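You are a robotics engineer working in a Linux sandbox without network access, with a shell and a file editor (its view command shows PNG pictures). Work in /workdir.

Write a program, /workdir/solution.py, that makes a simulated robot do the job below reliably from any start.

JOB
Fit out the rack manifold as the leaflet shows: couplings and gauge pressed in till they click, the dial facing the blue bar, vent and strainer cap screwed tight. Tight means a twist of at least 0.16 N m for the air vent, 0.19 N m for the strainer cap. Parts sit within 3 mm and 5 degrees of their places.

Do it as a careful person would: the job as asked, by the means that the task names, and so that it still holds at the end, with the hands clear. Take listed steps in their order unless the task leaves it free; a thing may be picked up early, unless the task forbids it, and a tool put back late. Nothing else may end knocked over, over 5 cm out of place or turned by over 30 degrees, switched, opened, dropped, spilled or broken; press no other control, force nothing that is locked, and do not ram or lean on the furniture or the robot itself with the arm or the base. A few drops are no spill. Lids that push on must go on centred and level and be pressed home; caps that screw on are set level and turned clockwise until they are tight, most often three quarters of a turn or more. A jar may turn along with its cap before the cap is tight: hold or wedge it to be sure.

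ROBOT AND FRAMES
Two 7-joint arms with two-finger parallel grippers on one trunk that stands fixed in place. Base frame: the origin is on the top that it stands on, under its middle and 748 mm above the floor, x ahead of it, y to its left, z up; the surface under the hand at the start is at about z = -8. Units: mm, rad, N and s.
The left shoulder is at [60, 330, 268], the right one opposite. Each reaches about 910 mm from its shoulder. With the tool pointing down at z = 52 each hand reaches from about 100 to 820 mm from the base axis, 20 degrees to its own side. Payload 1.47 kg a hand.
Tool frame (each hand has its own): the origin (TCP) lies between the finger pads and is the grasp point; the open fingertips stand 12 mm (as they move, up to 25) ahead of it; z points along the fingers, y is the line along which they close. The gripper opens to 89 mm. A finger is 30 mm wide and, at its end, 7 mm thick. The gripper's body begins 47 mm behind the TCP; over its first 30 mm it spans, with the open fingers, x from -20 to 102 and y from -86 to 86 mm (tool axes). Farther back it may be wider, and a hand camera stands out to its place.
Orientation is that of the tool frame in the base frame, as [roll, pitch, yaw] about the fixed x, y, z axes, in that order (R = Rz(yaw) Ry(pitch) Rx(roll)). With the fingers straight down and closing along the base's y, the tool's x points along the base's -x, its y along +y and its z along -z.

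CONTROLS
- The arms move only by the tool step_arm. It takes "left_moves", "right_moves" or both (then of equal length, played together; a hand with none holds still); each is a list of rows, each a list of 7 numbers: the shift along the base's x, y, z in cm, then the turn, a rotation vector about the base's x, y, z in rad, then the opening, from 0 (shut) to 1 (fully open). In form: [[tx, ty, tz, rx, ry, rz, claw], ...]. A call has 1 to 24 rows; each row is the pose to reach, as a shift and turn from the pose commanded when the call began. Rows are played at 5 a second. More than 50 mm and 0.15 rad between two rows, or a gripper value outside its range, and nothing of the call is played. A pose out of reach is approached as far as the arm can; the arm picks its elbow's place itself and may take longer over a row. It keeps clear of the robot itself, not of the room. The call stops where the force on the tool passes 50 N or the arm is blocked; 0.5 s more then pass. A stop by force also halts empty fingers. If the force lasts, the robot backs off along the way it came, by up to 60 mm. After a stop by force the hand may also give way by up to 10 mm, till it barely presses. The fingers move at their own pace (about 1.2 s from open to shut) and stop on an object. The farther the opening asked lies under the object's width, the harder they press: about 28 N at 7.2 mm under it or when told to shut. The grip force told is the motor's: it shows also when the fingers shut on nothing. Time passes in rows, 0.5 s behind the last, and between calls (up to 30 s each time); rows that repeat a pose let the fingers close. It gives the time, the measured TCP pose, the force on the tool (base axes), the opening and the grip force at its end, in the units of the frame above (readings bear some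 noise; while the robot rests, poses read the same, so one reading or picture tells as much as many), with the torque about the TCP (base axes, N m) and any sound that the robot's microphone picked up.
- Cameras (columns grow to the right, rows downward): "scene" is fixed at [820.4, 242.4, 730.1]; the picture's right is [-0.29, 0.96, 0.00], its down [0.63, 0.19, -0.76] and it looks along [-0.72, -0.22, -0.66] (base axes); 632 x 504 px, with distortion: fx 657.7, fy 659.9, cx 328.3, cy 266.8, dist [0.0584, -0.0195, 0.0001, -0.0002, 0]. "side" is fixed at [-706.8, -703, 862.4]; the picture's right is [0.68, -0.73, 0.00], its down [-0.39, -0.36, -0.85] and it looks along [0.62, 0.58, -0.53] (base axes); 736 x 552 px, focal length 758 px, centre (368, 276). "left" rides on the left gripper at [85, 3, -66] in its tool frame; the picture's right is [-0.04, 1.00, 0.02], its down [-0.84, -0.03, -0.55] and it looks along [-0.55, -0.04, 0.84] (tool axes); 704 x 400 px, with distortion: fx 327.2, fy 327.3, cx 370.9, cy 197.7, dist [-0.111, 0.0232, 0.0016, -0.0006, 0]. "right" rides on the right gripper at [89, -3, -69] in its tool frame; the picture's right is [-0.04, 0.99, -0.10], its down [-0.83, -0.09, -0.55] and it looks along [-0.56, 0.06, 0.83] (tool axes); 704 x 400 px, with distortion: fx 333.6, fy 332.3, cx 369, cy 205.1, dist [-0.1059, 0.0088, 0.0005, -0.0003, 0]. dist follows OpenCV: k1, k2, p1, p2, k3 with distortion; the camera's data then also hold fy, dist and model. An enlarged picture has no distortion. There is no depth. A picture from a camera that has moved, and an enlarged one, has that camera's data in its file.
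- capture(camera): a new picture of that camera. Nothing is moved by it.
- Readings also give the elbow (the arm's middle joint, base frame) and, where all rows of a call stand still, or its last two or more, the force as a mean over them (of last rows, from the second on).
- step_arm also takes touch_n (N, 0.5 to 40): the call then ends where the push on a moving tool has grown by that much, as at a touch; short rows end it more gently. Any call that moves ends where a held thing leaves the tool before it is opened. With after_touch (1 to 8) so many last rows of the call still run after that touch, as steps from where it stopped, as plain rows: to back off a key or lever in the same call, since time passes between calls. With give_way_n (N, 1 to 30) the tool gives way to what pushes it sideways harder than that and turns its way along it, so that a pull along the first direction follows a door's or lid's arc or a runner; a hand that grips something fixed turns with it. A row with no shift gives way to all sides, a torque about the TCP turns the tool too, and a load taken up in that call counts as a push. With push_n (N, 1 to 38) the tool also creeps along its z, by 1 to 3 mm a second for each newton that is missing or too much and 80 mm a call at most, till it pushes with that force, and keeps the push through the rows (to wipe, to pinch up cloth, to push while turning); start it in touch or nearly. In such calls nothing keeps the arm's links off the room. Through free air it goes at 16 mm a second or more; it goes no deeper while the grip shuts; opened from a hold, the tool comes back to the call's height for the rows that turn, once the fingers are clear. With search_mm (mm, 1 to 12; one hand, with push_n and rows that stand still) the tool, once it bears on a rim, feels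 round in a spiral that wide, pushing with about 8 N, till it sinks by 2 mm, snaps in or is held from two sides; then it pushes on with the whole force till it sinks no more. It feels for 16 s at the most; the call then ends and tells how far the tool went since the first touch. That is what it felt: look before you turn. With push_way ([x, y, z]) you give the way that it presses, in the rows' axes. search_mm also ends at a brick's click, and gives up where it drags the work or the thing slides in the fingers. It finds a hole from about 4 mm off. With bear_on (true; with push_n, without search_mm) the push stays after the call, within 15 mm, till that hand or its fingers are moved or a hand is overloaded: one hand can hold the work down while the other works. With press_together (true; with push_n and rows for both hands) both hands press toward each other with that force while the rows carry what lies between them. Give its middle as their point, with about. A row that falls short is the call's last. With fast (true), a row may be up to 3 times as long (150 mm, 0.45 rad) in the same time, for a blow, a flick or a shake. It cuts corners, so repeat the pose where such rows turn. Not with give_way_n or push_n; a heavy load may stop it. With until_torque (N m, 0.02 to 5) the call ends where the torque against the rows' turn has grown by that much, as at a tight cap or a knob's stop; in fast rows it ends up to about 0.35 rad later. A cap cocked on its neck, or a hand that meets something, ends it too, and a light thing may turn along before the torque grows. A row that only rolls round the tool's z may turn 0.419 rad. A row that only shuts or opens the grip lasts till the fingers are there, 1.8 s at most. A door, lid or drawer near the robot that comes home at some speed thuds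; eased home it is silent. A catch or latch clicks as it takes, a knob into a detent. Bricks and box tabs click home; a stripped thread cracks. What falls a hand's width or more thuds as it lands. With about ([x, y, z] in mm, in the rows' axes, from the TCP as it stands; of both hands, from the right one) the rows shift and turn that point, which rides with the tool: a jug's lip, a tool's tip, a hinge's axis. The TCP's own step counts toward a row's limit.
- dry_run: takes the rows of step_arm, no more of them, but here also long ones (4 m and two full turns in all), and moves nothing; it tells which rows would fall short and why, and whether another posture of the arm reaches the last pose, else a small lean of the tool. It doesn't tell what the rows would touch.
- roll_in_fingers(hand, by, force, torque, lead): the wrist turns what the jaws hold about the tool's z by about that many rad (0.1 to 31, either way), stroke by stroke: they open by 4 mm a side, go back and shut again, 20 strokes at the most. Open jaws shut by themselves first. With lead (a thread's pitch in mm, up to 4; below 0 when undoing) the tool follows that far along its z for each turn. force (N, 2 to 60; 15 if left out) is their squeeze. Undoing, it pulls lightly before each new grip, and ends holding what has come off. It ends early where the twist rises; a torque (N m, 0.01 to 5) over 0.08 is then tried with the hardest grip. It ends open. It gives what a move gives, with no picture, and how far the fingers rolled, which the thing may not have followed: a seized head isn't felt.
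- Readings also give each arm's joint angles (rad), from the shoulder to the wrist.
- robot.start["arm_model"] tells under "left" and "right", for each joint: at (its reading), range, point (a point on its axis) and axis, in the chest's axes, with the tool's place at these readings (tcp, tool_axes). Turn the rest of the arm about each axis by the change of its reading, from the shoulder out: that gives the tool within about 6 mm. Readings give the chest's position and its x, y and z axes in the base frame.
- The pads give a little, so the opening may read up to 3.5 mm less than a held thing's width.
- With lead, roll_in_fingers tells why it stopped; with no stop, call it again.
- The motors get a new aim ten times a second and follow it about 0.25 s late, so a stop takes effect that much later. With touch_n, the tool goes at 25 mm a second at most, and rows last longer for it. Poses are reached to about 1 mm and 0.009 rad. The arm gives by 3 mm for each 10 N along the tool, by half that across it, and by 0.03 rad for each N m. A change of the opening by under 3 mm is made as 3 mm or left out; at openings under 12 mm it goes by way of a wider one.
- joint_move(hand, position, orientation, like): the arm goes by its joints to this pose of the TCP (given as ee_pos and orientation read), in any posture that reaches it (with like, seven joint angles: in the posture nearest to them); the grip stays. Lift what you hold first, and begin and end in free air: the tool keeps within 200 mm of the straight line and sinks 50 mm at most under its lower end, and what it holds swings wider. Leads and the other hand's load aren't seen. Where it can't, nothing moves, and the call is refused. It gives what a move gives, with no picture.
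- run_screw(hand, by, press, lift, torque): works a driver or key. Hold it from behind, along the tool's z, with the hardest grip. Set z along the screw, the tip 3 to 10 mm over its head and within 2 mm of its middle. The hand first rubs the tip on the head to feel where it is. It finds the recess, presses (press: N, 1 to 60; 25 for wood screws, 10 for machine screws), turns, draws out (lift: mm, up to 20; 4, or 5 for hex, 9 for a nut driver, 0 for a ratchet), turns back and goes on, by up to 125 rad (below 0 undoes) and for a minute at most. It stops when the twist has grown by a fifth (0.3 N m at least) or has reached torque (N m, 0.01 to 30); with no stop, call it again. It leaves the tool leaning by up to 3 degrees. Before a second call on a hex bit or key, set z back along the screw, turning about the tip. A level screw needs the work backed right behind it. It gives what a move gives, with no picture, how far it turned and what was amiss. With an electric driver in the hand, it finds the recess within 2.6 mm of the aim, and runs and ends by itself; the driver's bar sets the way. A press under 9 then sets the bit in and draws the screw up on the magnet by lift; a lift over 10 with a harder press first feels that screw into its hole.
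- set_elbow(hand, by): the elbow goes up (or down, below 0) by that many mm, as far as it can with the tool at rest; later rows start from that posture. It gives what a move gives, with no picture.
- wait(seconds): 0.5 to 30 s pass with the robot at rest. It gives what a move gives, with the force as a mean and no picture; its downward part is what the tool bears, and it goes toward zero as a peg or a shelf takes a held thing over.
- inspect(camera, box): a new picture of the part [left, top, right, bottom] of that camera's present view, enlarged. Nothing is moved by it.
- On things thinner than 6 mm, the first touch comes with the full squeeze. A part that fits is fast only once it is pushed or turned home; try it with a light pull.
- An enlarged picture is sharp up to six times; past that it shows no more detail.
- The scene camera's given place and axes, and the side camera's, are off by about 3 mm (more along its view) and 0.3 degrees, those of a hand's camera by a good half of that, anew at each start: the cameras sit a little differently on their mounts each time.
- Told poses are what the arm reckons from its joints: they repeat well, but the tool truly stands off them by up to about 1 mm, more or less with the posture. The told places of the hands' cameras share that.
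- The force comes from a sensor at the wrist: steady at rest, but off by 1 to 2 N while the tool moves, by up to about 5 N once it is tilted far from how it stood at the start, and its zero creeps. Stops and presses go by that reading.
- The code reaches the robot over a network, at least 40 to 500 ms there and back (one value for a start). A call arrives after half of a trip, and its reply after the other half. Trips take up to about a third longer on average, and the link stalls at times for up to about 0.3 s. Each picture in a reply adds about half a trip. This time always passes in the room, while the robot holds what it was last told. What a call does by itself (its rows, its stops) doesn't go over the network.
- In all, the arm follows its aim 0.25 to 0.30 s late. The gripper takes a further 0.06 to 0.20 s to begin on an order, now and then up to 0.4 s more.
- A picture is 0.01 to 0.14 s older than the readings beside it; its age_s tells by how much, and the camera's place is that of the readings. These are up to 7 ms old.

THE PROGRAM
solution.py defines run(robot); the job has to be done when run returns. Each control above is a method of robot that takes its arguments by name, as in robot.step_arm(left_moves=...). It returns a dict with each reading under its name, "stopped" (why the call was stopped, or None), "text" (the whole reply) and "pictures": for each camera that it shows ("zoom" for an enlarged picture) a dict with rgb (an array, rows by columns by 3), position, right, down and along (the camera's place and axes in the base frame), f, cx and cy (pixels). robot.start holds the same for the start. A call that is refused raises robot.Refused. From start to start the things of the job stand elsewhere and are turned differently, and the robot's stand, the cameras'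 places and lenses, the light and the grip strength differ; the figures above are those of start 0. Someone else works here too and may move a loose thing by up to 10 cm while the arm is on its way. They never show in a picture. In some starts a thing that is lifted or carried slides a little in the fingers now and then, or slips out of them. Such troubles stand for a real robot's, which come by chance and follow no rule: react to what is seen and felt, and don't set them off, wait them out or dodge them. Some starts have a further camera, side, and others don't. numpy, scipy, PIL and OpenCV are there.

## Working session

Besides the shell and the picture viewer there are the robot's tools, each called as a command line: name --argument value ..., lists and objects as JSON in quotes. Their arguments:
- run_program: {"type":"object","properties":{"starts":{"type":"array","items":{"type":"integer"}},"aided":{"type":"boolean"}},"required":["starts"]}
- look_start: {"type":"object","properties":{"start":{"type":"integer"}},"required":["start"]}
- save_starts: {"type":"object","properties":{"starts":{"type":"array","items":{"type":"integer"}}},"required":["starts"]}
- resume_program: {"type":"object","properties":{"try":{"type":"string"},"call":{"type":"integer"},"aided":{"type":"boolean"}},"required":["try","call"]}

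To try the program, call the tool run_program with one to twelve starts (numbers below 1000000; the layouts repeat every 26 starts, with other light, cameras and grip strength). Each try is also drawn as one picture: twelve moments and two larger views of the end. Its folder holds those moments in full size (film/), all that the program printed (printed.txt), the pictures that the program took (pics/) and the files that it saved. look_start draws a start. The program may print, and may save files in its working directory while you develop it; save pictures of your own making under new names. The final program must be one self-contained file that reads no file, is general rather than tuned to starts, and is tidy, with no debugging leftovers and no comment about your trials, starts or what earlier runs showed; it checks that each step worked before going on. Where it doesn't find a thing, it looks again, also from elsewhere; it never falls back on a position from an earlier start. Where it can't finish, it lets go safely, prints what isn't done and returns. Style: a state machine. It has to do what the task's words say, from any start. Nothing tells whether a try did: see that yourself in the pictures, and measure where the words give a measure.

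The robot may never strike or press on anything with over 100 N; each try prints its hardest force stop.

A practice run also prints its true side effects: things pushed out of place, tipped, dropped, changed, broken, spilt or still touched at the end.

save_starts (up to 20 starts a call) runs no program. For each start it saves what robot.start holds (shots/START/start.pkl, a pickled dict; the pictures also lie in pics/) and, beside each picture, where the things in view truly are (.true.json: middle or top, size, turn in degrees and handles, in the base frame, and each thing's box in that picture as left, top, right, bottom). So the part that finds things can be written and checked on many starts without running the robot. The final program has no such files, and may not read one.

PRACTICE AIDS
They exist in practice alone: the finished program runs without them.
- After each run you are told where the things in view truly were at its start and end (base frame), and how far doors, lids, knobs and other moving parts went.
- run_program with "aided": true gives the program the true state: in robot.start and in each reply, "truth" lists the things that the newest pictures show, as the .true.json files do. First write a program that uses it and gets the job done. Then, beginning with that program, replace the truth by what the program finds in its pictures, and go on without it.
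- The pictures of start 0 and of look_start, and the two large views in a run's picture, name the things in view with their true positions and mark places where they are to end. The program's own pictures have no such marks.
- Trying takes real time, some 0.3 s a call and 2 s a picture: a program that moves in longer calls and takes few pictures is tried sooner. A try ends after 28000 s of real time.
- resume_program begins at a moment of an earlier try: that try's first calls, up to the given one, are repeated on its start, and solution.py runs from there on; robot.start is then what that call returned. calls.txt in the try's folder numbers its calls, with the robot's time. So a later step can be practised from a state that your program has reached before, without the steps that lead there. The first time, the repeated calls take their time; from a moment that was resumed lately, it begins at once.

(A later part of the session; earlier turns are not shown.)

```bash
cd /workdir && cat src/40_rig.py src/50_plan.py
```

```text
# ----------------------------------------------------------------------------
# The robot's controls
# ----------------------------------------------------------------------------
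TOUCH = 3.0  # N


class Setback(Exception):
    """A step did not work as it should."""


class Refusal(Setback):
    """The robot did not take a call."""


def rows_through(start, goals, step=30.0, swing=0.12):
    """Poses, at most `step` mm and `swing` rad apart, that lead straight from goal to goal."""
    poses = []
    for goal in goals:
        shift, spin = (goal - start)[:3, 3], turn_between(start, goal)
        count = max(1, int(np.ceil(max(norm(shift) / step, norm(spin) / swing))))
        poses += [shifted(turned(start, spin * k / count), shift * k / count) for k in range(1, count + 1)]
        start = goal
    return poses


class Rig:
    """Sends the calls and keeps the latest readings and the commanded poses."""

    def __init__(self, robot):
        self.robot = robot
        self.readings = dict(robot.start)
        chest_axes = Rotation.from_matrix(np.array(self.readings["chest axes"]).T).as_matrix()
        chest = pose_of(chest_axes, self.readings["chest position"])
        self.arms = {hand: Arm(self.readings["arm_model"][hand], chest) for hand in HANDS}
        self.aim = {hand: self.pose(hand) for hand in HANDS}
        self.jaws = {hand: self.opening(hand) for hand in HANDS}
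        self.lenses = dict(self.readings["pictures"])
        for camera in HANDS + ("scene",):
            if camera not in self.lenses:
                self.lenses[camera] = robot.capture(camera=camera)["pictures"][camera]
        self.corrections = {camera: np.eye(4) for camera in self.lenses}
        self.bench_tones = {camera: USUAL_BENCH_TONES for camera in self.lenses}
        self.mounts = {hand: inverse(self.pose(hand)) @ View(self.lenses[hand], hand, np.eye(4)).told
                       for hand in HANDS}
        self.clicked = False

    def pose(self, hand):
        axes = Rotation.from_euler("xyz", self.readings[hand + "_orientation"]).as_matrix()
        return pose_of(axes, self.readings[hand + "_ee_pos"])

    def height(self, hand):
        return self.readings[hand + "_ee_pos"][2]

    def joints(self, hand):
        return np.array(self.readings[hand + "_joint angles"])

    def opening(self, hand):
        return self.readings[hand + "_width"]

    def force(self, hand):
        return np.array(self.readings[hand + "_force"])

    def torque(self, hand):
        return np.array(self.readings[hand + "_ft_torque"])

    def balls(self, hand):
        """Balls (x, y, z, radius) that cover an arm and its hand as they stand."""
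        arm = self.arms[hand]
        centres, radii = arm.link_balls(*arm.chain(self.joints(hand)[None])[:2])
        tool = np.vstack([palm_balls(self.mounts[hand]), finger_balls(self.opening(hand))])
        return np.vstack([np.c_[centres[0], radii], np.c_[carry(self.pose(hand), tool[:, :3]), tool[:, 3]]])

    def call(self, control, **arguments):
        try:
            reply = getattr(self.robot, control)(**arguments)
        except self.robot.Refused as refusal:
            raise Refusal(f"{control} was refused: {refusal}") from None
        self.readings.update(reply)
        self.clicked |= any(word in str(reply.get("heard")) for word in ("snap", "click"))
        DBG.call(self, control, arguments, reply)  #DBG
        return reply

    def follow(self, hand, poses, **options):
        """Moves through the poses, one a row. Tells whether the move was stopped on its way."""
        claw = float(np.clip(self.jaws[hand] / FULL_OPENING, 0, 1))
        for first in range(0, len(poses), 24):
            start, part = self.aim[hand], poses[first:first + 24]
            rows = [[*((pose - start)[:3, 3] / 10).tolist(), *turn_between(start, pose).tolist(), claw]
                    for pose in part]
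            reply = self.call("step_arm", **{hand + "_moves": rows}, **options)
            short = any("out of reach" in key for key in reply)
            self.aim[hand] = self.pose(hand) if reply["stopped"] or short else part[-1]
            if reply["stopped"]:
                return True
            if short and norm((self.pose(hand) - part[-1])[:3, 3]) > 2:
                raise Setback(f"the {hand} arm fell short of its pose")
        return False

    def glide(self, hand, goal, step=30.0, swing=0.12, rest=0, **options):
        """Moves straight to a pose. Tells whether the move was stopped on its way."""
        return self.follow(hand, rows_through(self.aim[hand], [goal], step, swing) + [goal] * rest, **options)

    def move(self, hand, goal, step=30.0, rest=0):
        """Moves straight to a pose through free air."""
        if self.glide(hand, goal, step, rest=rest):
            raise Setback(f"the {hand} arm was stopped on its way")

    def rise(self, hand, by, step=30.0):
        self.move(hand, shifted(self.aim[hand], by * UP), step)

    def lower(self, hand, goal, offset, step):
        """Feels its way to an offset from a pose, making up for what the arm misses its aim by. True at a touch."""
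        pose = self.pose(hand)
        aim = shifted(turned(self.aim[hand], turn_between(pose, goal)), (goal - pose)[:3, 3] + offset)
        return self.glide(hand, aim, step, rest=1, touch_n=TOUCH)

    def set_jaws(self, hand, opening):
        self.jaws[hand] = float(np.clip(opening, 0, FULL_OPENING))
        self.follow(hand, [self.aim[hand]] * 3)

    def swing(self, hand, joints, goal):
        """Moves by the joints to a pose, in the posture nearest to the given one."""
        reply = self.call("joint_move", hand=hand, position=goal[:3, 3].tolist(), orientation=roll_pitch_yaw(goal),
                          like=joints.tolist())
        self.aim[hand] = self.pose(hand) if reply["stopped"] else goal
        if reply["stopped"]:
            raise Setback(f"the {hand} arm was stopped: {reply['stopped']}")

    def bear(self, hand, push, zero, contact):
        """Shifts the aim so that the tool bears straight down on `contact` with `push` N and no side force."""
        missing = push * UP - (self.force(hand) - zero)
        lever = (contact - self.pose(hand)[:3, 3]) / 1000
        change = -self.arms[hand].compliance(self.joints(hand)) @ np.r_[missing, np.cross(lever, missing)]
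        return self.glide(hand, shifted(turned(self.aim[hand], change[3:]), change[:3]), step=2.5, rest=2)

    def search(self, hand, reach, push):
        """Feels round for a hole under what the hand holds. Gives what the robot tells of it."""
        row = [0.0] * 6 + [self.jaws[hand] / FULL_OPENING]
        reply = self.call("step_arm", **{hand + "_moves": [row] * 4}, search_mm=reach, push_n=push, push_way=[0, 0, -1])
        self.aim[hand] = self.pose(hand)
        return reply["stopped"] or ""

    def view_of(self, picture, camera):
        view = View(picture, camera, self.corrections[camera])
        view.robot_balls = np.vstack([self.balls(hand) for hand in HANDS])
        view.bench_tones = self.bench_tones[camera]
        return view

    def look(self, camera):
        view = self.view_of(self.call("capture", camera=camera)["pictures"][camera], camera)
        DBG.view(view)  #DBG
        return view

    def blind_view(self, camera):
        """The camera's present geometry, without a new picture."""
        view = self.view_of(self.lenses[camera], camera)
        if camera in HANDS:
            view.pose = self.pose(camera) @ self.mounts[camera] @ self.corrections[camera]
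        return view

    def zoom(self, camera, points, border):
        """An enlarged picture that shows the points and `border` mm around them."""
        whole, points = self.blind_view(camera), np.atleast_2d(points)
        pixels = whole.project(points)
        spare = (border * whole.focal[0] / np.maximum(whole.depth(points), 20))[:, None]
        low = np.clip((pixels - spare).min(0), 0, whole.size - 16)
        high = np.clip((pixels + spare).max(0) + 1, low + 16, whole.size)
        box = [int(value) for value in (*low, *high)]
        view = self.view_of(self.call("inspect", camera=camera, box=box)["pictures"]["zoom"], camera)
        DBG.view(view)  #DBG
        return view


# ----------------------------------------------------------------------------
# Planning of clear postures and ways
# ----------------------------------------------------------------------------
TRAVEL_GAP = 10.0


class NoWay(Setback):
    """No clear way was found; nothing has moved."""


def ball_gap(centres, radii, other_centres, other_radii):
    squares = ((centres ** 2).sum(-1)[..., :, None] + (other_centres ** 2).sum(-1)[..., None, :]
               - 2 * centres @ np.swapaxes(other_centres, -1, -2))
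    return (np.sqrt(np.maximum(squares, 0)) - radii[:, None] - other_radii).min((-1, -2))


class Planner:
    """Plans for one arm, with its jaws at a given opening and perhaps a load, among given solids."""

    def __init__(self, rig, hand, solids, opening=None, load=None, hazard=None, other_parked=False, leeway=0.0):
        self.rig, self.hand, self.arm, self.solids = rig, hand, rig.arms[hand], solids
        self.hazard = hazard  # tells, for places, how bad it would be if the load fell from there
        opening = max(rig.opening(hand), rig.jaws[hand]) if opening is None else opening
        palm = palm_balls(rig.mounts[hand]) + [0, 0, 0, 3]
        load = np.empty((0, 4)) if load is None else load
        self.tool = np.vstack([palm, finger_balls(opening), load])
        fingers = [(0, side * (opening / 2 + out), tip_reach(opening) - back, 20)
                   for side in (-1, 1) for out, back in ((4, 12), (30, 65))]
        self.rough_tool = np.vstack([palm[8:], fingers, load])
        # The robot lets a hand a few mm at most into these balls around the columns of its arms.
        columns = np.array([(*arm.shoulder[:2], *ball) for arm in rig.arms.values() for ball in ((66, 89), (164, 78))])
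        self.columns = columns[:, :3], columns[:, 3] - leeway
        self.hand_balls = self.tool[:len(self.tool) - len(load)]
        partner = rig.arms[other(hand)]
        posture = park_posture(partner) if other_parked else rig.joints(other(hand))
        points, directions, tool = partner.chain(posture[None])
        centres, radii = partner.link_balls(points, directions)
        self.partner = (np.vstack([centres[0], carry(tool[0], [[20, 0, -110], [0, 0, -30]])]), np.r_[radii, 100, 90])

    @staticmethod
    def placed(poses, balls):
        return balls[:, :3] @ np.swapaxes(poses[:, :3, :3], 1, 2) + poses[:, None, :3, 3]

    def tool_gap(self, poses, enough=20.0):
        """Gap between the hand alone and the room, for each pose."""
        return clearance(self.solids, self.placed(poses, self.tool), self.tool[:, 3], enough)

    def column_gap(self, poses):
        return ball_gap(self.placed(poses, self.hand_balls), self.hand_balls[:, 3], *self.columns)

    def gap(self, joints):
        """Gap between the whole arm and everything else, for each posture."""
        points, directions, poses = self.arm.chain(joints)
        links, link_radii = self.arm.link_balls(points, directions)
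        outer = np.concatenate([links[:, 11:], self.placed(poses, self.rough_tool)], 1)
        radii = np.r_[link_radii[11:], self.rough_tool[:, 3]]
        own = np.min([self.column_gap(poses), ball_gap(links[:, 11:], link_radii[11:], *self.columns),
                      ball_gap(outer[:, 2:], radii[2:], links[:, :6], link_radii[:6]) - 18,
                      ball_gap(outer[:, 8:], radii[8:], links[:, 9:12], link_radii[9:12]) - 10,
                      ball_gap(outer, radii, *self.partner) - 18,
                      ball_gap(links[:, 5:11], link_radii[5:11], *self.partner) - 18], 0)
        room = np.minimum(self.tool_gap(poses), clearance(self.solids, links[:, 5:], link_radii[5:] + 10, 20.0))
        return np.where(own > 0, room, np.minimum(room, own))

    def trace(self, joints, ways):
        """Follows ways (one a row, each a series of poses) from postures.

        Gives the postures at their ends and the least gap on each; below 0 where the arm cannot follow.
        """
        joints, least = joints.copy(), np.full(len(joints), np.inf)
        for k in range(ways.shape[1]):
            rows = np.flatnonzero(least > 0)
            if not len(rows):
                break
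            found, reached = self.arm.solve(ways[rows, k], joints[rows])
            smooth = reached & (self.arm.room(found) > JOINT_MARGIN) & (np.abs(found - joints[rows]).max(1) < 0.7)
            joints[rows] = found
            least[rows] = np.minimum(least[rows], np.where(smooth, self.gap(found), -1))
        return joints, least

    def reach(self, poses, lifts=None, start=None):
        """Clear postures for the poses; with `lifts`, those from which the hand comes straight down these shifts.

        Gives the index of the pose, the posture and a cost, one entry a posture.
        The cost includes the way from the posture `start`, or from the present one.
        """
        start = self.rig.joints(self.hand) if start is None else start
        poses = np.asarray(poses).reshape(-1, 4, 4)
        nothing = np.empty(0, int), np.empty((0, 7)), np.empty(0)
        clear = np.flatnonzero(self.tool_gap(poses, 1.0) > 0) if len(poses) else []
        if not len(clear):
            return nothing
        index, joints = self.arm.postures(poses[clear], start)
        if not len(index):
            return nothing
        gap = self.gap(joints)
        index, joints, gap = clear[index[gap > 0]], joints[gap > 0], gap[gap > 0]
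        cost = self.arm.strain(joints) + 2 * ramp(gap, 6, 0)
        if lifts is not None and len(index):
            ways = np.repeat(poses[index, None], 4, 1)
            ways[:, :, :3, 3] += lifts[index, None] * np.array([[0.15], [0.4], [0.7], [1]])
            joints, least = self.trace(joints, ways)
            index, joints, cost = index[least > 0], joints[least > 0], cost[least > 0]
        if not len(index):
            return nothing
        free = self.gap(joints) > 0.5 * TRAVEL_GAP
        cost = np.maximum(cost, self.arm.strain(joints)) + self.exposure(start, joints)
        cost += (0.4 if self.hazard else 0.12) * norm((joints - start) * [1, 1, 1, 1, 0.8, 0.8, 0.5])
        return index[free], joints[free], cost[free]

    def exposure(self, starts, ends):
        """For lines in joint space, the length (m) of the load's way, weighted by the hazard on it."""
        joints = starts + np.linspace(0, 1, 7)[:, None, None] * (ends - starts)
        if not self.hazard or not joints.size:
            return 0.0
        places = self.arm.chain(joints.reshape(-1, 7))[2][:, :3, 3].reshape(7, -1, 3)
        return (norm(np.diff(places, axis=0)) * self.hazard((places[1:] + places[:-1]) / 2)).sum(0) / 1000

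    def low_postures(self, start, goal, chance):
        """Postures between two others, with the tool hardly higher than it is at these."""
        share = chance.uniform(0.1, 0.9, (50, 1))
        joints = start + share * (goal - start) + chance.normal(0, 0.1, (50, 7))
        poses, (first, last) = self.arm.chain(joints)[2], self.arm.chain(np.array([start, goal]))[2][:, :3, 3]
        poses[:, :3, 3] = first + share * (last - first) + chance.normal(0, 60, (50, 3))
        poses[:, 2, 3] = max(first[2], last[2]) + chance.uniform(-20, 90, 50)
        joints, reached = self.arm.solve(poses, joints)
        return joints[reached]

    def raised(self, joints):
        """Postures with the tool ever higher above where `joints` has it."""
        pose, found = self.arm.chain(joints[None])[2][0], [joints]
        for height in (50, 120, 200, 280):
            posture, reached = self.arm.solve(shifted(pose, height * UP)[None], found[-1][None])
            if not reached[0]:
                break
            found.append(posture[0])
        return found[1:]

    def way(self, goal):
        """Postures that lead from the present one to `goal`, joined by straight lines in joint space."""
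        start = self.rig.joints(self.hand)
        ends = np.array([start, goal])
        end_gaps = self.gap(ends)
        if end_gaps[1] < -3:
            raise NoWay(f"no room for the {self.hand} arm")
        upright = []
        for place, joints in zip(self.arm.chain(ends)[2][:, :3, 3], ends):
            swing = self.arm.sense * heading(place - self.arm.shoulder)
            upright += [[swing, -0.25, 0, 1.75, roll, 1.55, joints[6]] for roll in (0, joints[4])]
        nodes = np.array([start, goal, *self.raised(start), *self.raised(goal), *upright])
        chance = np.random.default_rng(0)
        if self.hazard:
            nodes = np.vstack([nodes, self.low_postures(start, goal, chance)])
        checked = {}
        for extra in (0, 40, 80, 120):
            share = chance.random((extra, 1))
            strewn = (nodes[chance.integers(len(nodes), size=extra)] * share
                      + nodes[chance.integers(len(nodes), size=extra)] * (1 - share) + chance.normal(0, 0.3, (extra, 7)))
            fresh = strewn if extra else nodes[2:]
            fresh = fresh[(self.arm.room(fresh) > JOINT_MARGIN) & (self.gap(fresh) > TRAVEL_GAP)]
            nodes = np.vstack([nodes if extra else ends, fresh])
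            route = self.shortest_clear_route(nodes, end_gaps, checked)
            if route:
                return list(nodes[route[1:]])
        raise NoWay(f"no clear way for the {self.hand} arm")

    def shortest_clear_route(self, nodes, end_gaps, checked):
        """The shortest route from node 0 to node 1; an edge is checked only once a route would use it."""
        lengths = norm((nodes[:, None] - nodes) * [1, 1, 1, 1, 0.6, 0.6, 0.3]) + 0.4
        a, b = np.triu_indices(len(nodes), 1)
        lengths[a, b] = lengths[b, a] = lengths[a, b] + 4 * self.exposure(nodes[a], nodes[b])
        for _ in range(150):
            for (a, b), clear in checked.items():
                if not clear:
                    lengths[a, b] = lengths[b, a] = np.inf
            before = dijkstra(lengths, indices=0, return_predecessors=True)[1]
            if before[1] < 0:
                return None
            route = [1]
            while route[0]:
                route.insert(0, int(before[route[0]]))
            for a, b in zip(route, route[1:]):
                if (a, b) not in checked:
                    span = np.abs(nodes[b] - nodes[a]).max()
                    share = np.linspace(0, 1, int(span / 0.03) + 2)
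                    need = np.full(len(share), TRAVEL_GAP)
                    for node, distance in ((a, share * span), (b, (1 - share) * span)):
                        if node < 2:
                            need = np.minimum(need, end_gaps[node] - 1 + 15 * distance)
                    checked[a, b] = (self.gap(nodes[a] + share[:, None] * (nodes[b] - nodes[a])) >= need).all()
                if not checked[a, b]:
                    break
            else:
                return route
        return None

    def legs(self, start, goal):
        """Cuts a line in joint space into legs on which the tool keeps near a straight line."""
        share = np.linspace(0, 1, 13)[:, None]
        places = self.arm.chain(start + share * (goal - start))[2][:, :3, 3]
        bow = norm(places - (places[0] + share * (places[-1] - places[0]))).max()
        dip = places[[0, -1], 2].min() - places[:, 2].min()
        if bow < 150 and dip < 35 and np.abs(goal - start).max() < 2.4:
            return [goal]
        middle = (start + goal) / 2
        return self.legs(start, middle) + self.legs(middle, goal)

    def steer(self, goal, pose):
        """Leads the tool row by row along the line to a posture, leaving the elbow to the robot."""
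        start = self.rig.joints(self.hand)
        share = np.linspace(0, 1, int(np.abs(goal - start).sum() / 0.1) + 2)[1:, None]
        poses = list(self.arm.chain(start + share * (goal - start))[2])
        if self.rig.follow(self.hand, rows_through(self.rig.aim[self.hand], poses[:-1] + [pose])):
            raise Setback(f"the {self.hand} arm was stopped on its way")

    def travel(self, goal, pose=None):
        """Brings the arm to the posture `goal` (and the tool exactly to `pose`) on a clear way."""
        for _ in range(5):
            stops = [self.rig.joints(self.hand)] + self.way(goal)
            legs = [leg for a, b in zip(stops, stops[1:]) for leg in self.legs(a, b)]
            ends = list(self.arm.chain(np.array(legs))[2])
            ends[-1] = ends[-1] if pose is None else pose
            for leg, end in zip(legs, ends):
                try:
                    self.rig.swing(self.hand, leg, end)
                except Refusal:
                    DBG.log("refused", leg.round(2), __import__("sys").exc_info()[1])  #DBG
                    self.steer(leg, end)
                if leg is legs[-1]:
                    return
                if np.abs(self.rig.joints(self.hand) - leg).max() > 0.35:
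                    DBG.log("posture off", (self.rig.joints(self.hand) - leg).round(2), leg.round(2))  #DBG
                    break
        raise Setback(f"the {self.hand} arm does not take the planned posture")


def park_posture(arm):
    """High up and turned outward, so that the arm and the bulge of its shoulder are away from the work."""
    return np.array([arm.sense * (2.2 if arm.shoulder[1] > 0 else -2.8), -0.25, 0, 1.4, 0, 1.9, 0])
```

```bash
cd /workdir && cat src/60_manifold.py src/65_parts.py
```

```text
# ----------------------------------------------------------------------------
# The manifold
# ----------------------------------------------------------------------------
# Its frame lies on the bench: x runs along the bars toward the gauge's end, y toward the red bar.
# Each port: the middle and the radius of its mouth, at scale 1.
PORTS = {
    "red 1": (-100, 30, 60.5, 6.7), "red 2": (-50, 30, 60.5, 6.7), "red 3": (0, 30, 60.5, 6.7),
    "blue 1": (-100, -30, 60.5, 6.7), "blue 2": (-50, -30, 60.5, 6.7), "blue 3": (0, -30, 60.5, 6.7),
    "vent": (136, -30, 60.5, 6.1), "gauge": (104.3, 30, 60.5, 6.7), "well": (68, -30, 81.2, 13.0),
}


class Manifold:
    def __init__(self, x, y, z, yaw, scale):
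        self.numbers = np.array([x, y, z, yaw, scale], float)
        self.pose, self.scale = pose_of(turn(yaw * UP), [x, y, z]), scale

    def at(self, points):
        return carry(self.pose, np.asarray(points, float) * self.scale)

    def mouth(self, port):
        return self.at(PORTS["well" if port in ("strainer", "cap") else port][:3])

    def coloured_solids(self):
        """The bars with their end caps, straps, feet and bosses, and the two holders that belong to it."""
        boxes = []
        for colour, v in (("red", 30), ("blue", -30)):
            boxes += [((-127, v - 18, 38), (163, v + 18, 44), "grey"), ((-127, v - 18, 0), (163, v + 18, 38), colour),
                      ((-140, v - 19, 0), (-127, v + 19, 45), colour), ((163, v - 19, 0), (176, v + 19, 45), colour)]
        for u in (-76, 34):
            boxes += [((u - 5, -50, 0), (u + 5, 50, 46), "grey"), ((u - 11, -71, 0), (u + 11, 71, 9), "dark")]
        solids = [(Box(self.pose, *np.multiply(corners, self.scale)), colour) for *corners, colour in boxes]
        for name, (u, v, top, _) in PORTS.items():
            radius = self.scale * (17 if name == "well" else 12.5)
            solids.append((Drum(self.at([u, v, 30]), self.at([u, v, top]), radius), "grey"))
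        for middle, half in (((-280, -19.5, 0), (73, 46, 16)), ((304, 30, 0), (60, 23, 16))):
            half = np.multiply(half, self.scale)
            solids.append((Box(self.pose, middle - half, middle + half), "dark"))
        return solids


def dark_spots(view, height):
    """Places on a level plane where the picture shows a small dark hole in a bright rim."""
    pitch = 1.25
    corners = view.on_level(view.size * [[0, 0], [1, 0], [0, 1], [1, 1]], height)[:, :2]
    low, high = (np.clip(bound, [-100, -850], [1050, 850]) for bound in (corners.min(0), corners.max(0)))
    if (high - low).min() < 100:
        return np.empty((0, 2))
    places = lattice(low, high, pitch, height)
    grey = np.log(view.flat(view.grey, places, 255) + 25)
    rim = cv2.morphologyEx(grey, cv2.MORPH_CLOSE, disc(7))
    _, _, stats, centres = cv2.connectedComponentsWithStats(((rim - grey > 0.7) & (rim > 4.7)).astype(np.uint8))
    width, length, area = stats[:, 2:].T * [[pitch], [pitch], [pitch ** 2]]
    good = (np.minimum(width, length) > 7) & (np.maximum(width, length) < 19) & (area > 0.58 * width * length)
    return low + centres[good, ::-1] * pitch


def find_manifold(view, bench):
    """The manifold whose pattern of ports and end caps fits the picture best, and how well it does."""
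    height = bench + PORTS["vent"][2]
    spots = dark_spots(view, height) @ [1, 1j]
    model = np.array([complex(u, v) for name, (u, v, _, _) in PORTS.items() if name != "well"])
    a, b = np.nonzero(~np.eye(len(spots), dtype=bool))
    warm, cool, _ = view.tones()
    red, blue = ramp(warm - np.maximum(cool, 0), 0.4, 0.7), ramp(cool, 0.2, 0.4) * ramp(cool - warm, 0.3, 0.6)
    best, best_score = None, 0.0
    for first, second in ((0, 5), (2, 3), (1, 7), (4, 6)):
        factor = (spots[b] - spots[a]) / (model[second] - model[first])
        fits = np.abs(np.abs(factor) - 1.03) < 0.14
        for origin, stretch in zip((spots[a] - factor * model[first])[fits], factor[fits]):
            misses = np.abs((origin + stretch * model)[:, None] - spots).min(1)
            if (misses < 5).sum() < 5:
                continue
            guess = Manifold(origin.real, origin.imag, height - PORTS["vent"][2] * abs(stretch),
                             np.angle(stretch), abs(stretch))
            score = ramp(misses, 7, 3).sum()
            for shown, v in ((red, 30), (blue, -30)):
                for u in (-134, 171):
                    cap = guess.at([(u + du, v + dv, 45) for du in (-3, 0, 3) for dv in (-8, 8)])
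                    score += sample(shown, view.project(cap)).max()
            if score > best_score:
                best, best_score = guess, score
    return best, best_score


def fit_circle(points):
    """Centre, radius and spread of a circle through level points; strays count little."""
    weights = np.ones(len(points))
    for _ in range(5):
        terms = np.c_[2 * points, np.ones(len(points))] * weights[:, None]
        *centre, rest = np.linalg.lstsq(terms, (points ** 2).sum(1) * weights, rcond=None)[0]
        radius = np.sqrt(max(rest + np.dot(centre, centre), 0))
        misses = np.abs(norm(points - centre) - radius)
        weights = 1 / (1 + (misses / (0.1 + 2 * np.median(misses))) ** 2)
    return np.array(centre), radius, np.percentile(misses, 80)


def see_mouth(view, manifold, port):
    """Where the picture shows the middle of an empty port's mouth, on the mouth's level; or None."""
    centre, radius = manifold.mouth(port), PORTS[port][3] * manifold.scale
    ways = np.array([level(angle) for angle in around(36)])
    steps = np.linspace(0, radius + 7, 60)
    if not view.shows(centre + ways * (radius + 2), 2).all() or unit(view.eye - centre)[2] < 0.6:
        return None
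    for _ in range(3):
        rays = sample(view.grey, view.project(centre + ways[:, None] * steps[:, None]))
        dark, bright = np.percentile(rays[:, steps < radius], 25), np.median(rays.max(1))
        edge = dark + 0.3 * (bright - dark)
        first = (rays > edge).argmax(1)
        rows = np.flatnonzero(first)
        if bright < 1.8 * dark + 20 or len(rows) < 27:
            return None
        before, after = rays[rows, first[rows] - 1], rays[rows, first[rows]]
        reach = steps[1] * (first[rows] - (after - edge) / (after - before))
        shift, found, spread = fit_circle(ways[rows, :2] * reach[:, None])
        centre = centre + [*shift, 0]
    grain = view.depth(centre) / view.focal[0]
    good = abs(found - radius) < 0.8 + 0.8 * grain and spread < 0.2 + 0.25 * grain
    DBG.note("mouth", port=port, r=found / manifold.scale, spread=spread, grain=grain, good=good)  #DBG
    return centre if good and norm(centre - manifold.mouth(port)) < 7 else None


def correction_of(numbers):
    return pose_of(turn(numbers[3:]), numbers[:3])


def adjust(manifold, views, glimpses):
    """Fits the manifold and the true seat of each camera to the mouths that the pictures show.

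    `glimpses` holds, for some views, the manifold as that view alone suggests it.
    Corrects the views; gives the manifold and the correction of each camera.
    """
    cameras = sorted({view.camera for view in views})
    doubt = np.array([[1.2, 1.2, 1.8, 0.003, 0.003, 0.003]]) * [[1 if camera in HANDS else 2] for camera in cameras]
    corrections = {}
    for _ in range(2):
        sights = []
        for view in views:
            seen = {port: see_mouth(view, glimpses.get(view, manifold), port) for port in PORTS}
            seen = {port: place for port, place in seen.items() if place is not None}
            if len(seen) >= 3:
                sights.append((view, np.array([PORTS[port][:3] for port in seen]),
                               unit(carry(inverse(view.pose), list(seen.values())))))

        def misfit(numbers):
            guess, seats = Manifold(*numbers[:5]), numbers[5:].reshape(-1, 6)
            rows = [seats.ravel(), (numbers[:5] - manifold.numbers) / [20, 20, 20, 0.1, 0.1]]
            for view, mouths, rays in sights:
                k = cameras.index(view.camera)
                local = carry(inverse(view.told @ correction_of(seats[k] * doubt[k])), guess.at(mouths))
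                miss = local - rays * norm(local)[:, None]
                noise = 0.12 + 0.25 * local[:, 2].mean() / view.focal[0]
                rows += [(miss - miss.mean(0)).ravel() / noise, miss.mean(0) / (0.15 + 0.001 * norm(local).mean())]
                view.miss = miss @ view.told[:3, :3].T; view.mouths = mouths  #DBG
            return np.concatenate(rows)

        start = np.r_[manifold.numbers, np.zeros(doubt.size)]
        numbers = least_squares(misfit, start, loss="soft_l1", f_scale=1.5, x_scale="jac", max_nfev=15).x
        manifold, glimpses = Manifold(*numbers[:5]), {}
        corrections = dict(zip(cameras, map(correction_of, numbers[5:].reshape(-1, 6) * doubt)))
        for view in views:
            view.pose = view.told @ corrections[view.camera]
    return manifold, corrections
# ----------------------------------------------------------------------------
# The parts
# ----------------------------------------------------------------------------
# A part's frame lies at the end that goes into the port, with z along the part; a lying part has x upward.
@dataclass(frozen=True)
class Kind:
    """A kind of part. Lengths are in mm at the manifold's scale 1."""
    name: str
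    sections: tuple  # from, to, radius and colour of each; the first is the one that it is spotted by
    side_grips: tuple  # for the lying part, the best first: where along it the pads take it, and its width there
    top_grip: tuple  # for the standing part: how far down the fingertips go, and its width there
    entry: float  # how deep it goes into its port without force
    travel: float  # how much deeper it is then pressed or screwed
    twist: float = 0.0  # N m; what it has to be screwed in with
    rests: tuple = ("lying", "standing")  # how it can rest on the bench, the likeliest first
    entry_pushes: tuple = (6,)  # N; the pushes, one after the other, that take it past a seal on its way in
    head: tuple = ()  # place, radius and thickness of a round head whose faces look along x

    @property
    def length(self):
        return self.head[0] + self.head[1] if self.head else max(high for _, high, _, _ in self.sections)

    @property
    def girth(self):
        """Height of the lying part's axis."""
        return self.head[2] / 2 if self.head else max(radius for _, _, radius, _ in self.sections)


def coupling(colour):
    sections = ((27.5, 53.8, 10.9, colour), (0, 12.2, 6.3, "grey"), (12.2, 17.8, 10.8, "grey"),
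                (17.8, 27.5, 9, "grey"), (50, 53.9, 7, None))
    side_grips = tuple((along, 21.8) for along in (41, 34, 48, 25, 15, 8))
    return Kind(f"{colour} coupling", sections, side_grips, (32, 21.8), 6.4, 5.0, entry_pushes=(6, 10, 13, 16))


RED, BLUE = coupling("red"), coupling("blue")
VENT = Kind("air vent", ((8, 42.2, 12, "brass"), (0, 8, 5.6, "brass"), (31, 42.2, 13.1, "brass"),
                         (42.2, 50, 4.6, "any")), ((33, 26), (27, 26), (20, 26), (40, 26), (12, 24)), (24, 26), 3.3, 4.0, 0.16)
STRAINER = Kind("strainer", ((31.3, 36.2, 11.5, "green"), (0, 4.6, 11.5, "green"), (4.6, 31.3, 10.6, None),
                             (36.2, 47.2, 4.5, "green")),
                ((27, 22.8), (20, 22.8), (34, 22.8), (8, 22.8)), (38.5, 9), 34, 0, 0, ("standing", "lying"))
CAP = Kind("strainer cap", ((-1.5, 23.7, 20.7, "dark"),), ((18, 41.4), (11, 41.4)), (8, 41.4), 1.5, 3.2, 0.19, ("standing", "lying"))
GAUGE = Kind("gauge", ((12, 33, 7.4, "brass"), (0, 12, 6.3, "grey"), (12, 18.8, 9.6, "brass")),
             ((54.4, 44.2), (49, 44.2), (60, 44.2), (13, 19.2)), (50, 20.9), 10.0, 1.0, head=(54.4, 22.1, 20.9))
# The leaflet's steps, in their order.
STEPS = {"red 1": RED, "red 2": RED, "red 3": RED, "blue 1": BLUE, "blue 2": BLUE, "blue 3": BLUE,
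         "strainer": STRAINER, "cap": CAP, "vent": VENT, "gauge": GAUGE}


class Part:
    def __init__(self, kind, scale, pose):
        self.kind, self.scale, self.pose = kind, scale, pose
        self.doubt = np.inf  # roughly how far off it may be, by the picture that its pose comes from

    def at(self, along):
        return self.pose[:3, 3] + along * self.scale * self.pose[:3, 2]

    @property
    def centre(self):
        return self.at(self.kind.length / 2)

    @property
    def rest(self):
        return "standing" if self.pose[2, 2] > 0.7 else "lying"

    def placed(self, pose):
        return Part(self.kind, self.scale, pose)

    def coloured_solids(self, spare=0.0):
        """Its solids, each with its colour, or with None where that varies."""
        ends = spare / self.scale
        solids = [(Drum(self.at(low - ends), self.at(high + ends), radius * self.scale + spare), colour)
                  for low, high, radius, colour in self.kind.sections]
        if self.kind.head:
            place, radius, thickness = self.kind.head
            half = (thickness / 2 * self.scale + spare) * self.pose[:3, 0]
            solids.append((Drum(self.at(place) - half, self.at(place) + half, radius * self.scale + spare), "grey"))
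        return solids

    def solids(self, spare=0.0):
        return [solid for solid, _ in self.coloured_solids(spare)]

    def balls(self):
        """Balls (x, y, z, radius) that roughly fill it."""
        kind = self.kind
        radius = min(kind.girth, kind.length / 2) - 1
        if kind.head or kind.girth > kind.length / 2:
            middle, reach = kind.head[:2] if kind.head else (kind.length / 2, kind.girth)
            ring = (reach - radius) * np.array([level(angle) for angle in around(8)])
            balls = [(*offset, radius) for offset in (ring[:, ::-1] if kind.head else ring) + middle * UP]
        else:
            balls = [(0, 0, along, radius) for along in np.linspace(21, kind.length - radius - 1, 4)]
        if kind.length > 30:
            balls += [(0, 0, 6, 5), (0, 0, 21, 8)]
        balls = np.array(balls) * self.scale
        return np.c_[carry(self.pose, balls[:, :3]), balls[:, 3]]

    def collides_with(self, part):
        balls = part.balls()
        return clearance(self.solids(), balls[:, :3], balls[:, 3]) < -4


def resting(kind, scale, rest, place, angle, along):
    """A part at rest on the bench, with its point `along` straight above `place`."""
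    if rest == "standing":
        return Part(kind, scale, pose_of(turn(angle * UP), place))
    foot = place + scale * (kind.girth * UP - along * level(angle))
    return Part(kind, scale, pose_of(axes_from(level(angle), UP), foot))


class Patch:
    """A square of a picture around a place, in which parts are drawn and compared with what it shows."""

    def __init__(self, view, cover, centre, reach, pitch):
        self.view, self.pitch = view, pitch
        self.step = pitch * view.focal[0] / view.depth(centre)
        half = int(reach / pitch)
        self.corner = view.project(centre) - half * self.step
        self.pixels = self.corner + self.step * np.indices((2 * half + 1,) * 2).T
        self.rays = view.rays(self.pixels)
        column, row = np.moveaxis(np.clip(self.pixels.round(), 0, view.size - 1).astype(int), -1, 0)
        inside = ((self.pixels >= 0) & (self.pixels <= view.size - 1)).all(-1)
        self.cover = np.where(inside, cover.depth[row, column], 0)
        self.explained = {name: mask[row, column] for name, mask in cover.explains.items()}
        self.shown = {}

    def colour(self, name):
        if name not in self.shown:
            self.shown[name] = sample(self.view.colours[name], self.pixels) / 255
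        return self.shown[name]

    def draw(self, part):
        """The part's depth at each point of the patch, and where it shows each of its colours.

        Bare metal shows its own colour only where it does not mirror the bench.
        """
        solids, colours = zip(*part.coloured_solids())
        depths = np.array([solid.hit(self.view.eye, self.rays) for solid in solids])
        depth = depths.min(0)
        drawn = {}
        for solid, colour, mask in zip(solids, colours, np.isfinite(depths) & (depths == depth)):
            if colour in ("grey", "brass"):
                rays = self.rays[mask]
                mask[mask] = solid.mirror(self.view.eye + rays * depth[mask, None], rays)[:, 2] > 0
            if colour:
                drawn[colour] = mask | drawn.get(colour, False)
        return depth, drawn

    def gain(self, part):
        """The area (square mm) that only the part explains, less the area where it is contradicted."""
        depth, drawn = self.draw(part)
        total = 0.0
        for name, mask in drawn.items():
            votes = np.minimum(2 * self.colour(name) - 1, np.where(self.explained[name], 0.15, 1))
            total += votes[mask & (depth < self.cover)].sum() * (0.3 if name == "any" else 1)
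        return total * self.pitch ** 2

    def judge(self, part):
        """The share of the part that is in view, how well its colours match, and how much clutter surrounds it."""
        depth, drawn = self.draw(part)
        seen, body = depth < self.cover, np.isfinite(depth)
        matches = [self.colour(name)[mask & seen].mean() + 0.2 * (name == "grey") for name, mask in drawn.items()
                   if (mask & seen).sum() > (0.5 if name == "any" else 0.12) * seen.sum()]
        away = ndimage.distance_transform_edt(~body) * self.pitch - 1.5 * self.pitch / self.step
        ring = (away > 1) & (away < 7)
        free = ring & np.isinf(self.cover)
        clutter = self.colour("any")[free].sum() / max(free.sum(), 0.5 * ring.sum(), 1)
        return seen.sum() / max(body.sum(), 1), min(matches, default=0.0), clutter

    def misfit(self, part):
        """A function that tells, for poses near the part's, how the picture differs from the part's drawing."""
        depth, drawn = self.draw(part)
        body = np.isfinite(depth)
        if not body.any():
            return lambda pose: []
        away, nearest = ndimage.distance_transform_edt(~body, return_indices=True)
        depth = depth[tuple(nearest)]
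        coloured = np.any(list(drawn.values()), 0)[tuple(nearest)]
        weight = ramp(ndimage.gaussian_filter(coloured * 1.0, 1.4), 0.75, 1)
        used = (away < 5) & (weight > 0) & ~ndimage.binary_dilation(self.cover < depth, iterations=2)
        anchors = carry(inverse(part.pose), self.view.eye + self.rays[used] * depth[used, None])
        layers = []
        for name, mask in drawn.items():
            mask, zone = (body, mask[tuple(nearest)]) if name == "any" else (mask, True)
            layers.append((ndimage.gaussian_filter(self.colour(name), 1.4),
                           ndimage.gaussian_filter(mask * 1.0, np.hypot(1.4, 0.6 / self.step))[used],
                           (weight * zone * (mask | ~self.explained[name]))[used]))

        def differences(pose):
            places = (self.view.project(carry(pose, anchors)) - self.corner) / self.step
            return np.concatenate([(sample(shown, places) - wanted) * share for shown, wanted, share in layers])

        return differences


class Outline:
    """The outline of a part as it is drawn in a patch, and the edges that the picture shows across it."""
    STEPS = np.linspace(-4.5, 4.5, 37)  # mm

    def __init__(self, patch, part):
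        self.view, self.grain = patch.view, patch.pitch / patch.step
        depth = patch.draw(part)[0]
        body = np.isfinite(depth)
        rim = body & ~ndimage.binary_erosion(body) & (depth < ndimage.minimum_filter(patch.cover, 5))
        soft = ndimage.gaussian_filter(body * 1.0, 1.5)
        self.out = -unit(np.stack(np.gradient(soft)[::-1], -1)[rim])
        self.pixels = patch.pixels[rim] + 0.45 * patch.step * self.out
        self.anchors = carry(inverse(part.pose), self.view.eye + patch.rays[rim] * depth[rim, None])
        self.drawn_at = patch.pixels[rim]
        across = self.pixels[:, None] + self.out[:, None] * self.STEPS[:, None] / self.grain
        reach = max(0.6, 0.3 / self.grain) * self.out[:, None]
        inner, outer = (np.stack([sample(layer, across + side * reach) for layer in self.view.layers], -1)
                        for side in (-1, 1))
        self.edges = norm(outer - inner) / (norm(outer + inner) / 2 + 150)

    def moved(self, pose):
        """How far outward each point of the outline goes as the part takes a pose."""
        return ((self.view.project(carry(pose, self.anchors)) - self.drawn_at) * self.out).sum(-1) * self.grain

    def near_edges(self, pose, reach):
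        return self.edges * np.exp(-0.5 * ((self.STEPS - self.moved(pose)[:, None]) / reach) ** 2)

    def misfit(self, pose, reach):
        """A function that tells, for poses near the given one, how far the outline is from the edges within reach."""
        near = self.near_edges(pose, reach)
        places, trust = near ** 4 @ self.STEPS / ((near ** 4).sum(1) + 1e-12), ramp(near.max(1), 0.01, 0.06)
        return lambda pose: 0.5 * trust * reach * np.arctan((self.moved(pose) - places) / reach)


def fit_part(part, sights, move, doubt, pitches=(2.2, 1.2)):
    """The part moved to where pictures show first its colours, then its outline.

    `move` makes a pose of numbers, each good to about `doubt`.
    """
    def settle(start, misfits):
        def differences(numbers):
            pose = move(part, numbers * doubt)
            return np.concatenate([misfit(pose) for misfit in misfits] + [0.3 * numbers])

        numbers = least_squares(differences, start, ftol=1e-3, xtol=1e-3, max_nfev=10).x
        return numbers, part.placed(move(part, numbers * doubt))

    numbers, found = np.zeros(len(doubt)), part
    for pitch in pitches:
        numbers, found = settle(numbers, [patch_for(view, cover, found, pitch).misfit(found) for view, cover in sights])
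    patches = [patch_for(view, cover, found, 0.7) for view, cover in sights]
    colours, outlines = [patch.misfit(found) for patch in patches], [Outline(patch, found) for patch in patches]
    for reach in (1.6, 1.2, 0.8):
        numbers, found = settle(numbers, colours + [outline.misfit(found.pose, reach) for outline in outlines])
    return found


def slide_on_bench(part, numbers):
    return shifted(turned(part.pose, numbers[2] * UP, part.centre), [*numbers[:2], 0])


def patch_for(view, cover, part, pitch):
    slant = norm(part.centre - view.eye) / view.depth(part.centre)
    reach = 1.1 * slant * part.scale * np.hypot(part.kind.length / 2, part.kind.girth)
    return Patch(view, cover, part.centre, reach + 8 + 4 * pitch, pitch)


def blots(view, cover, colour, area, bench):
    """The middles (pixels) of the unexplained blots of a colour that are very roughly of an area."""
    mask = ((view.colours[colour] > 127) & ~cover.explains[colour]).astype(np.uint8)
    _, _, stats, centres = cv2.connectedComponentsWithStats(cv2.morphologyEx(mask, cv2.MORPH_OPEN, disc(1)))
    places = view.on_level(centres, bench)
    shares = stats[:, 4] * (view.depth(places) / view.focal[0]) ** 2 / area
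    return centres[(shares > 0.15) & (shares < 4) & (norm(places) < 1100)]


def spot_parts(view, cover, kind, scale, bench):
    """Guesses at parts of a kind: for each blot of its colour, the best pose for each way to rest."""
    low, high, radius, colour = kind.sections[0]
    marks = [(colour, (low + high) / 2, 2 * radius * max(high - low, 2 * radius), kind.rests)]
    if kind.head:
        marks.append(("grey", kind.head[0], 2 * kind.head[1] * kind.head[2], ["standing"]))
    for colour, along, area, rests in marks:
        for pixel in blots(view, cover, colour, area, bench):
            patch = Patch(view, cover, view.on_level(pixel, bench + 15), 75, 2.5)
            if (patch.colour("any") * np.isinf(patch.cover)).mean() > 0.45:
                continue
            for rest in rests:
                angles = around(18) if rest == "lying" else around(6) / 2 if kind.head else [0]
                heights = [kind.girth] if rest == "lying" else [along] if kind.head else [along, high]
                places = [view.on_level(pixel, bench + height * scale) - height * scale * UP for height in heights]
                best = max((resting(kind, scale, rest, place, angle, along) for angle in angles for place in places),
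                           key=patch.gain)
                if patch.gain(best) > (300 if colour in ("grey", "dark") else 0):
                    yield best


def confirm_part(view, cover, part, fixtures):
    """The part fitted to a picture, or None if the picture does not bear it out."""
    grain = view.depth(part.centre) / view.focal[0]
    doubt = np.array([5, 5, 0.3 if part.rest == "lying" or part.kind.head else 0])
    part = fit_part(part, [(view, cover)], slide_on_bench, doubt)
    patch = patch_for(view, cover, part, 1.0)
    (in_view, match, clutter), gain, balls = patch.judge(part), patch.gain(part), part.balls()
    overlap = -clearance(fixtures, balls[:, :3], balls[:, 3])
    part.doubt = grain / max(in_view * unit(view.eye - part.centre)[2], 0.1) ** 2
    part.marks = in_view, match, clutter, gain, overlap  #DBG
    if DBG.off == "all": print("      ", view.n, part.kind.name, part.rest, part.centre, np.array(part.marks))  #DBG
    plain = in_view > 0.45 and match > 0.55 and clutter < 0.3 and gain > {CAP: 400, GAUGE: 250}.get(part.kind, 100)
    return part if plain and overlap < 2 + 1.5 * grain else None


def support(part, sights):
    """How well the pictures (each a view and its cover) bear a part out: the sum of their gains, and its match."""
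    gains, matches = [], []
    for view, cover in sights:
        if view.shows(part.centre):
            patch = patch_for(view, cover, part, 1.5)
            in_view, match, _ = patch.judge(part)
            gains.append(patch.gain(part))
            matches += [match] if in_view > 0.6 else []
    return sum(gains), np.mean(matches) if matches else None


def slip_seen(view, cover, part, tool):
    """How far a hand's camera sees a part off its place between the pads, and how well it matches there."""
    across = unit(np.cross(tool[:3, 1], part.centre - view.eye))

    def slide(held, numbers):
        return shifted(held.pose, numbers[0] * across)

    patch = Patch(view, cover, part.centre, 70, 1.5)
    found = max((part.placed(slide(part, [shift])) for shift in range(-16, 17, 4)),
                key=lambda guess: patch.gain(guess) - 4 * norm(guess.centre - part.centre))
    found = fit_part(found, [(view, cover)], slide, np.array([3.0]), (1.2, 0.6))
    return (found.centre - part.centre) @ across, patch_for(view, cover, found, 0.6).judge(found)[1]


def dial_marks(view, gauge):
    """The share of the gauge's face toward a camera that is taken up by fine dark marks."""
    place, radius, thickness = gauge.kind.head
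    side = np.sign((view.eye - gauge.at(place)) @ gauge.pose[:3, 0])
    grid = lattice([-radius, -radius], [radius, radius], 0.3, side * thickness / 2)
    face = view.flat(view.grey, gauge.at(place) + gauge.scale * grid[..., ::-1] @ gauge.pose[:3, :3].T)
    face = np.log(cv2.GaussianBlur(face, (0, 0), 0.8) + 10)
    marks = cv2.morphologyEx(face, cv2.MORPH_BLACKHAT, disc(5)) > 0.2
    return marks[norm(grid[..., :2]) < 0.75 * radius].mean()
```

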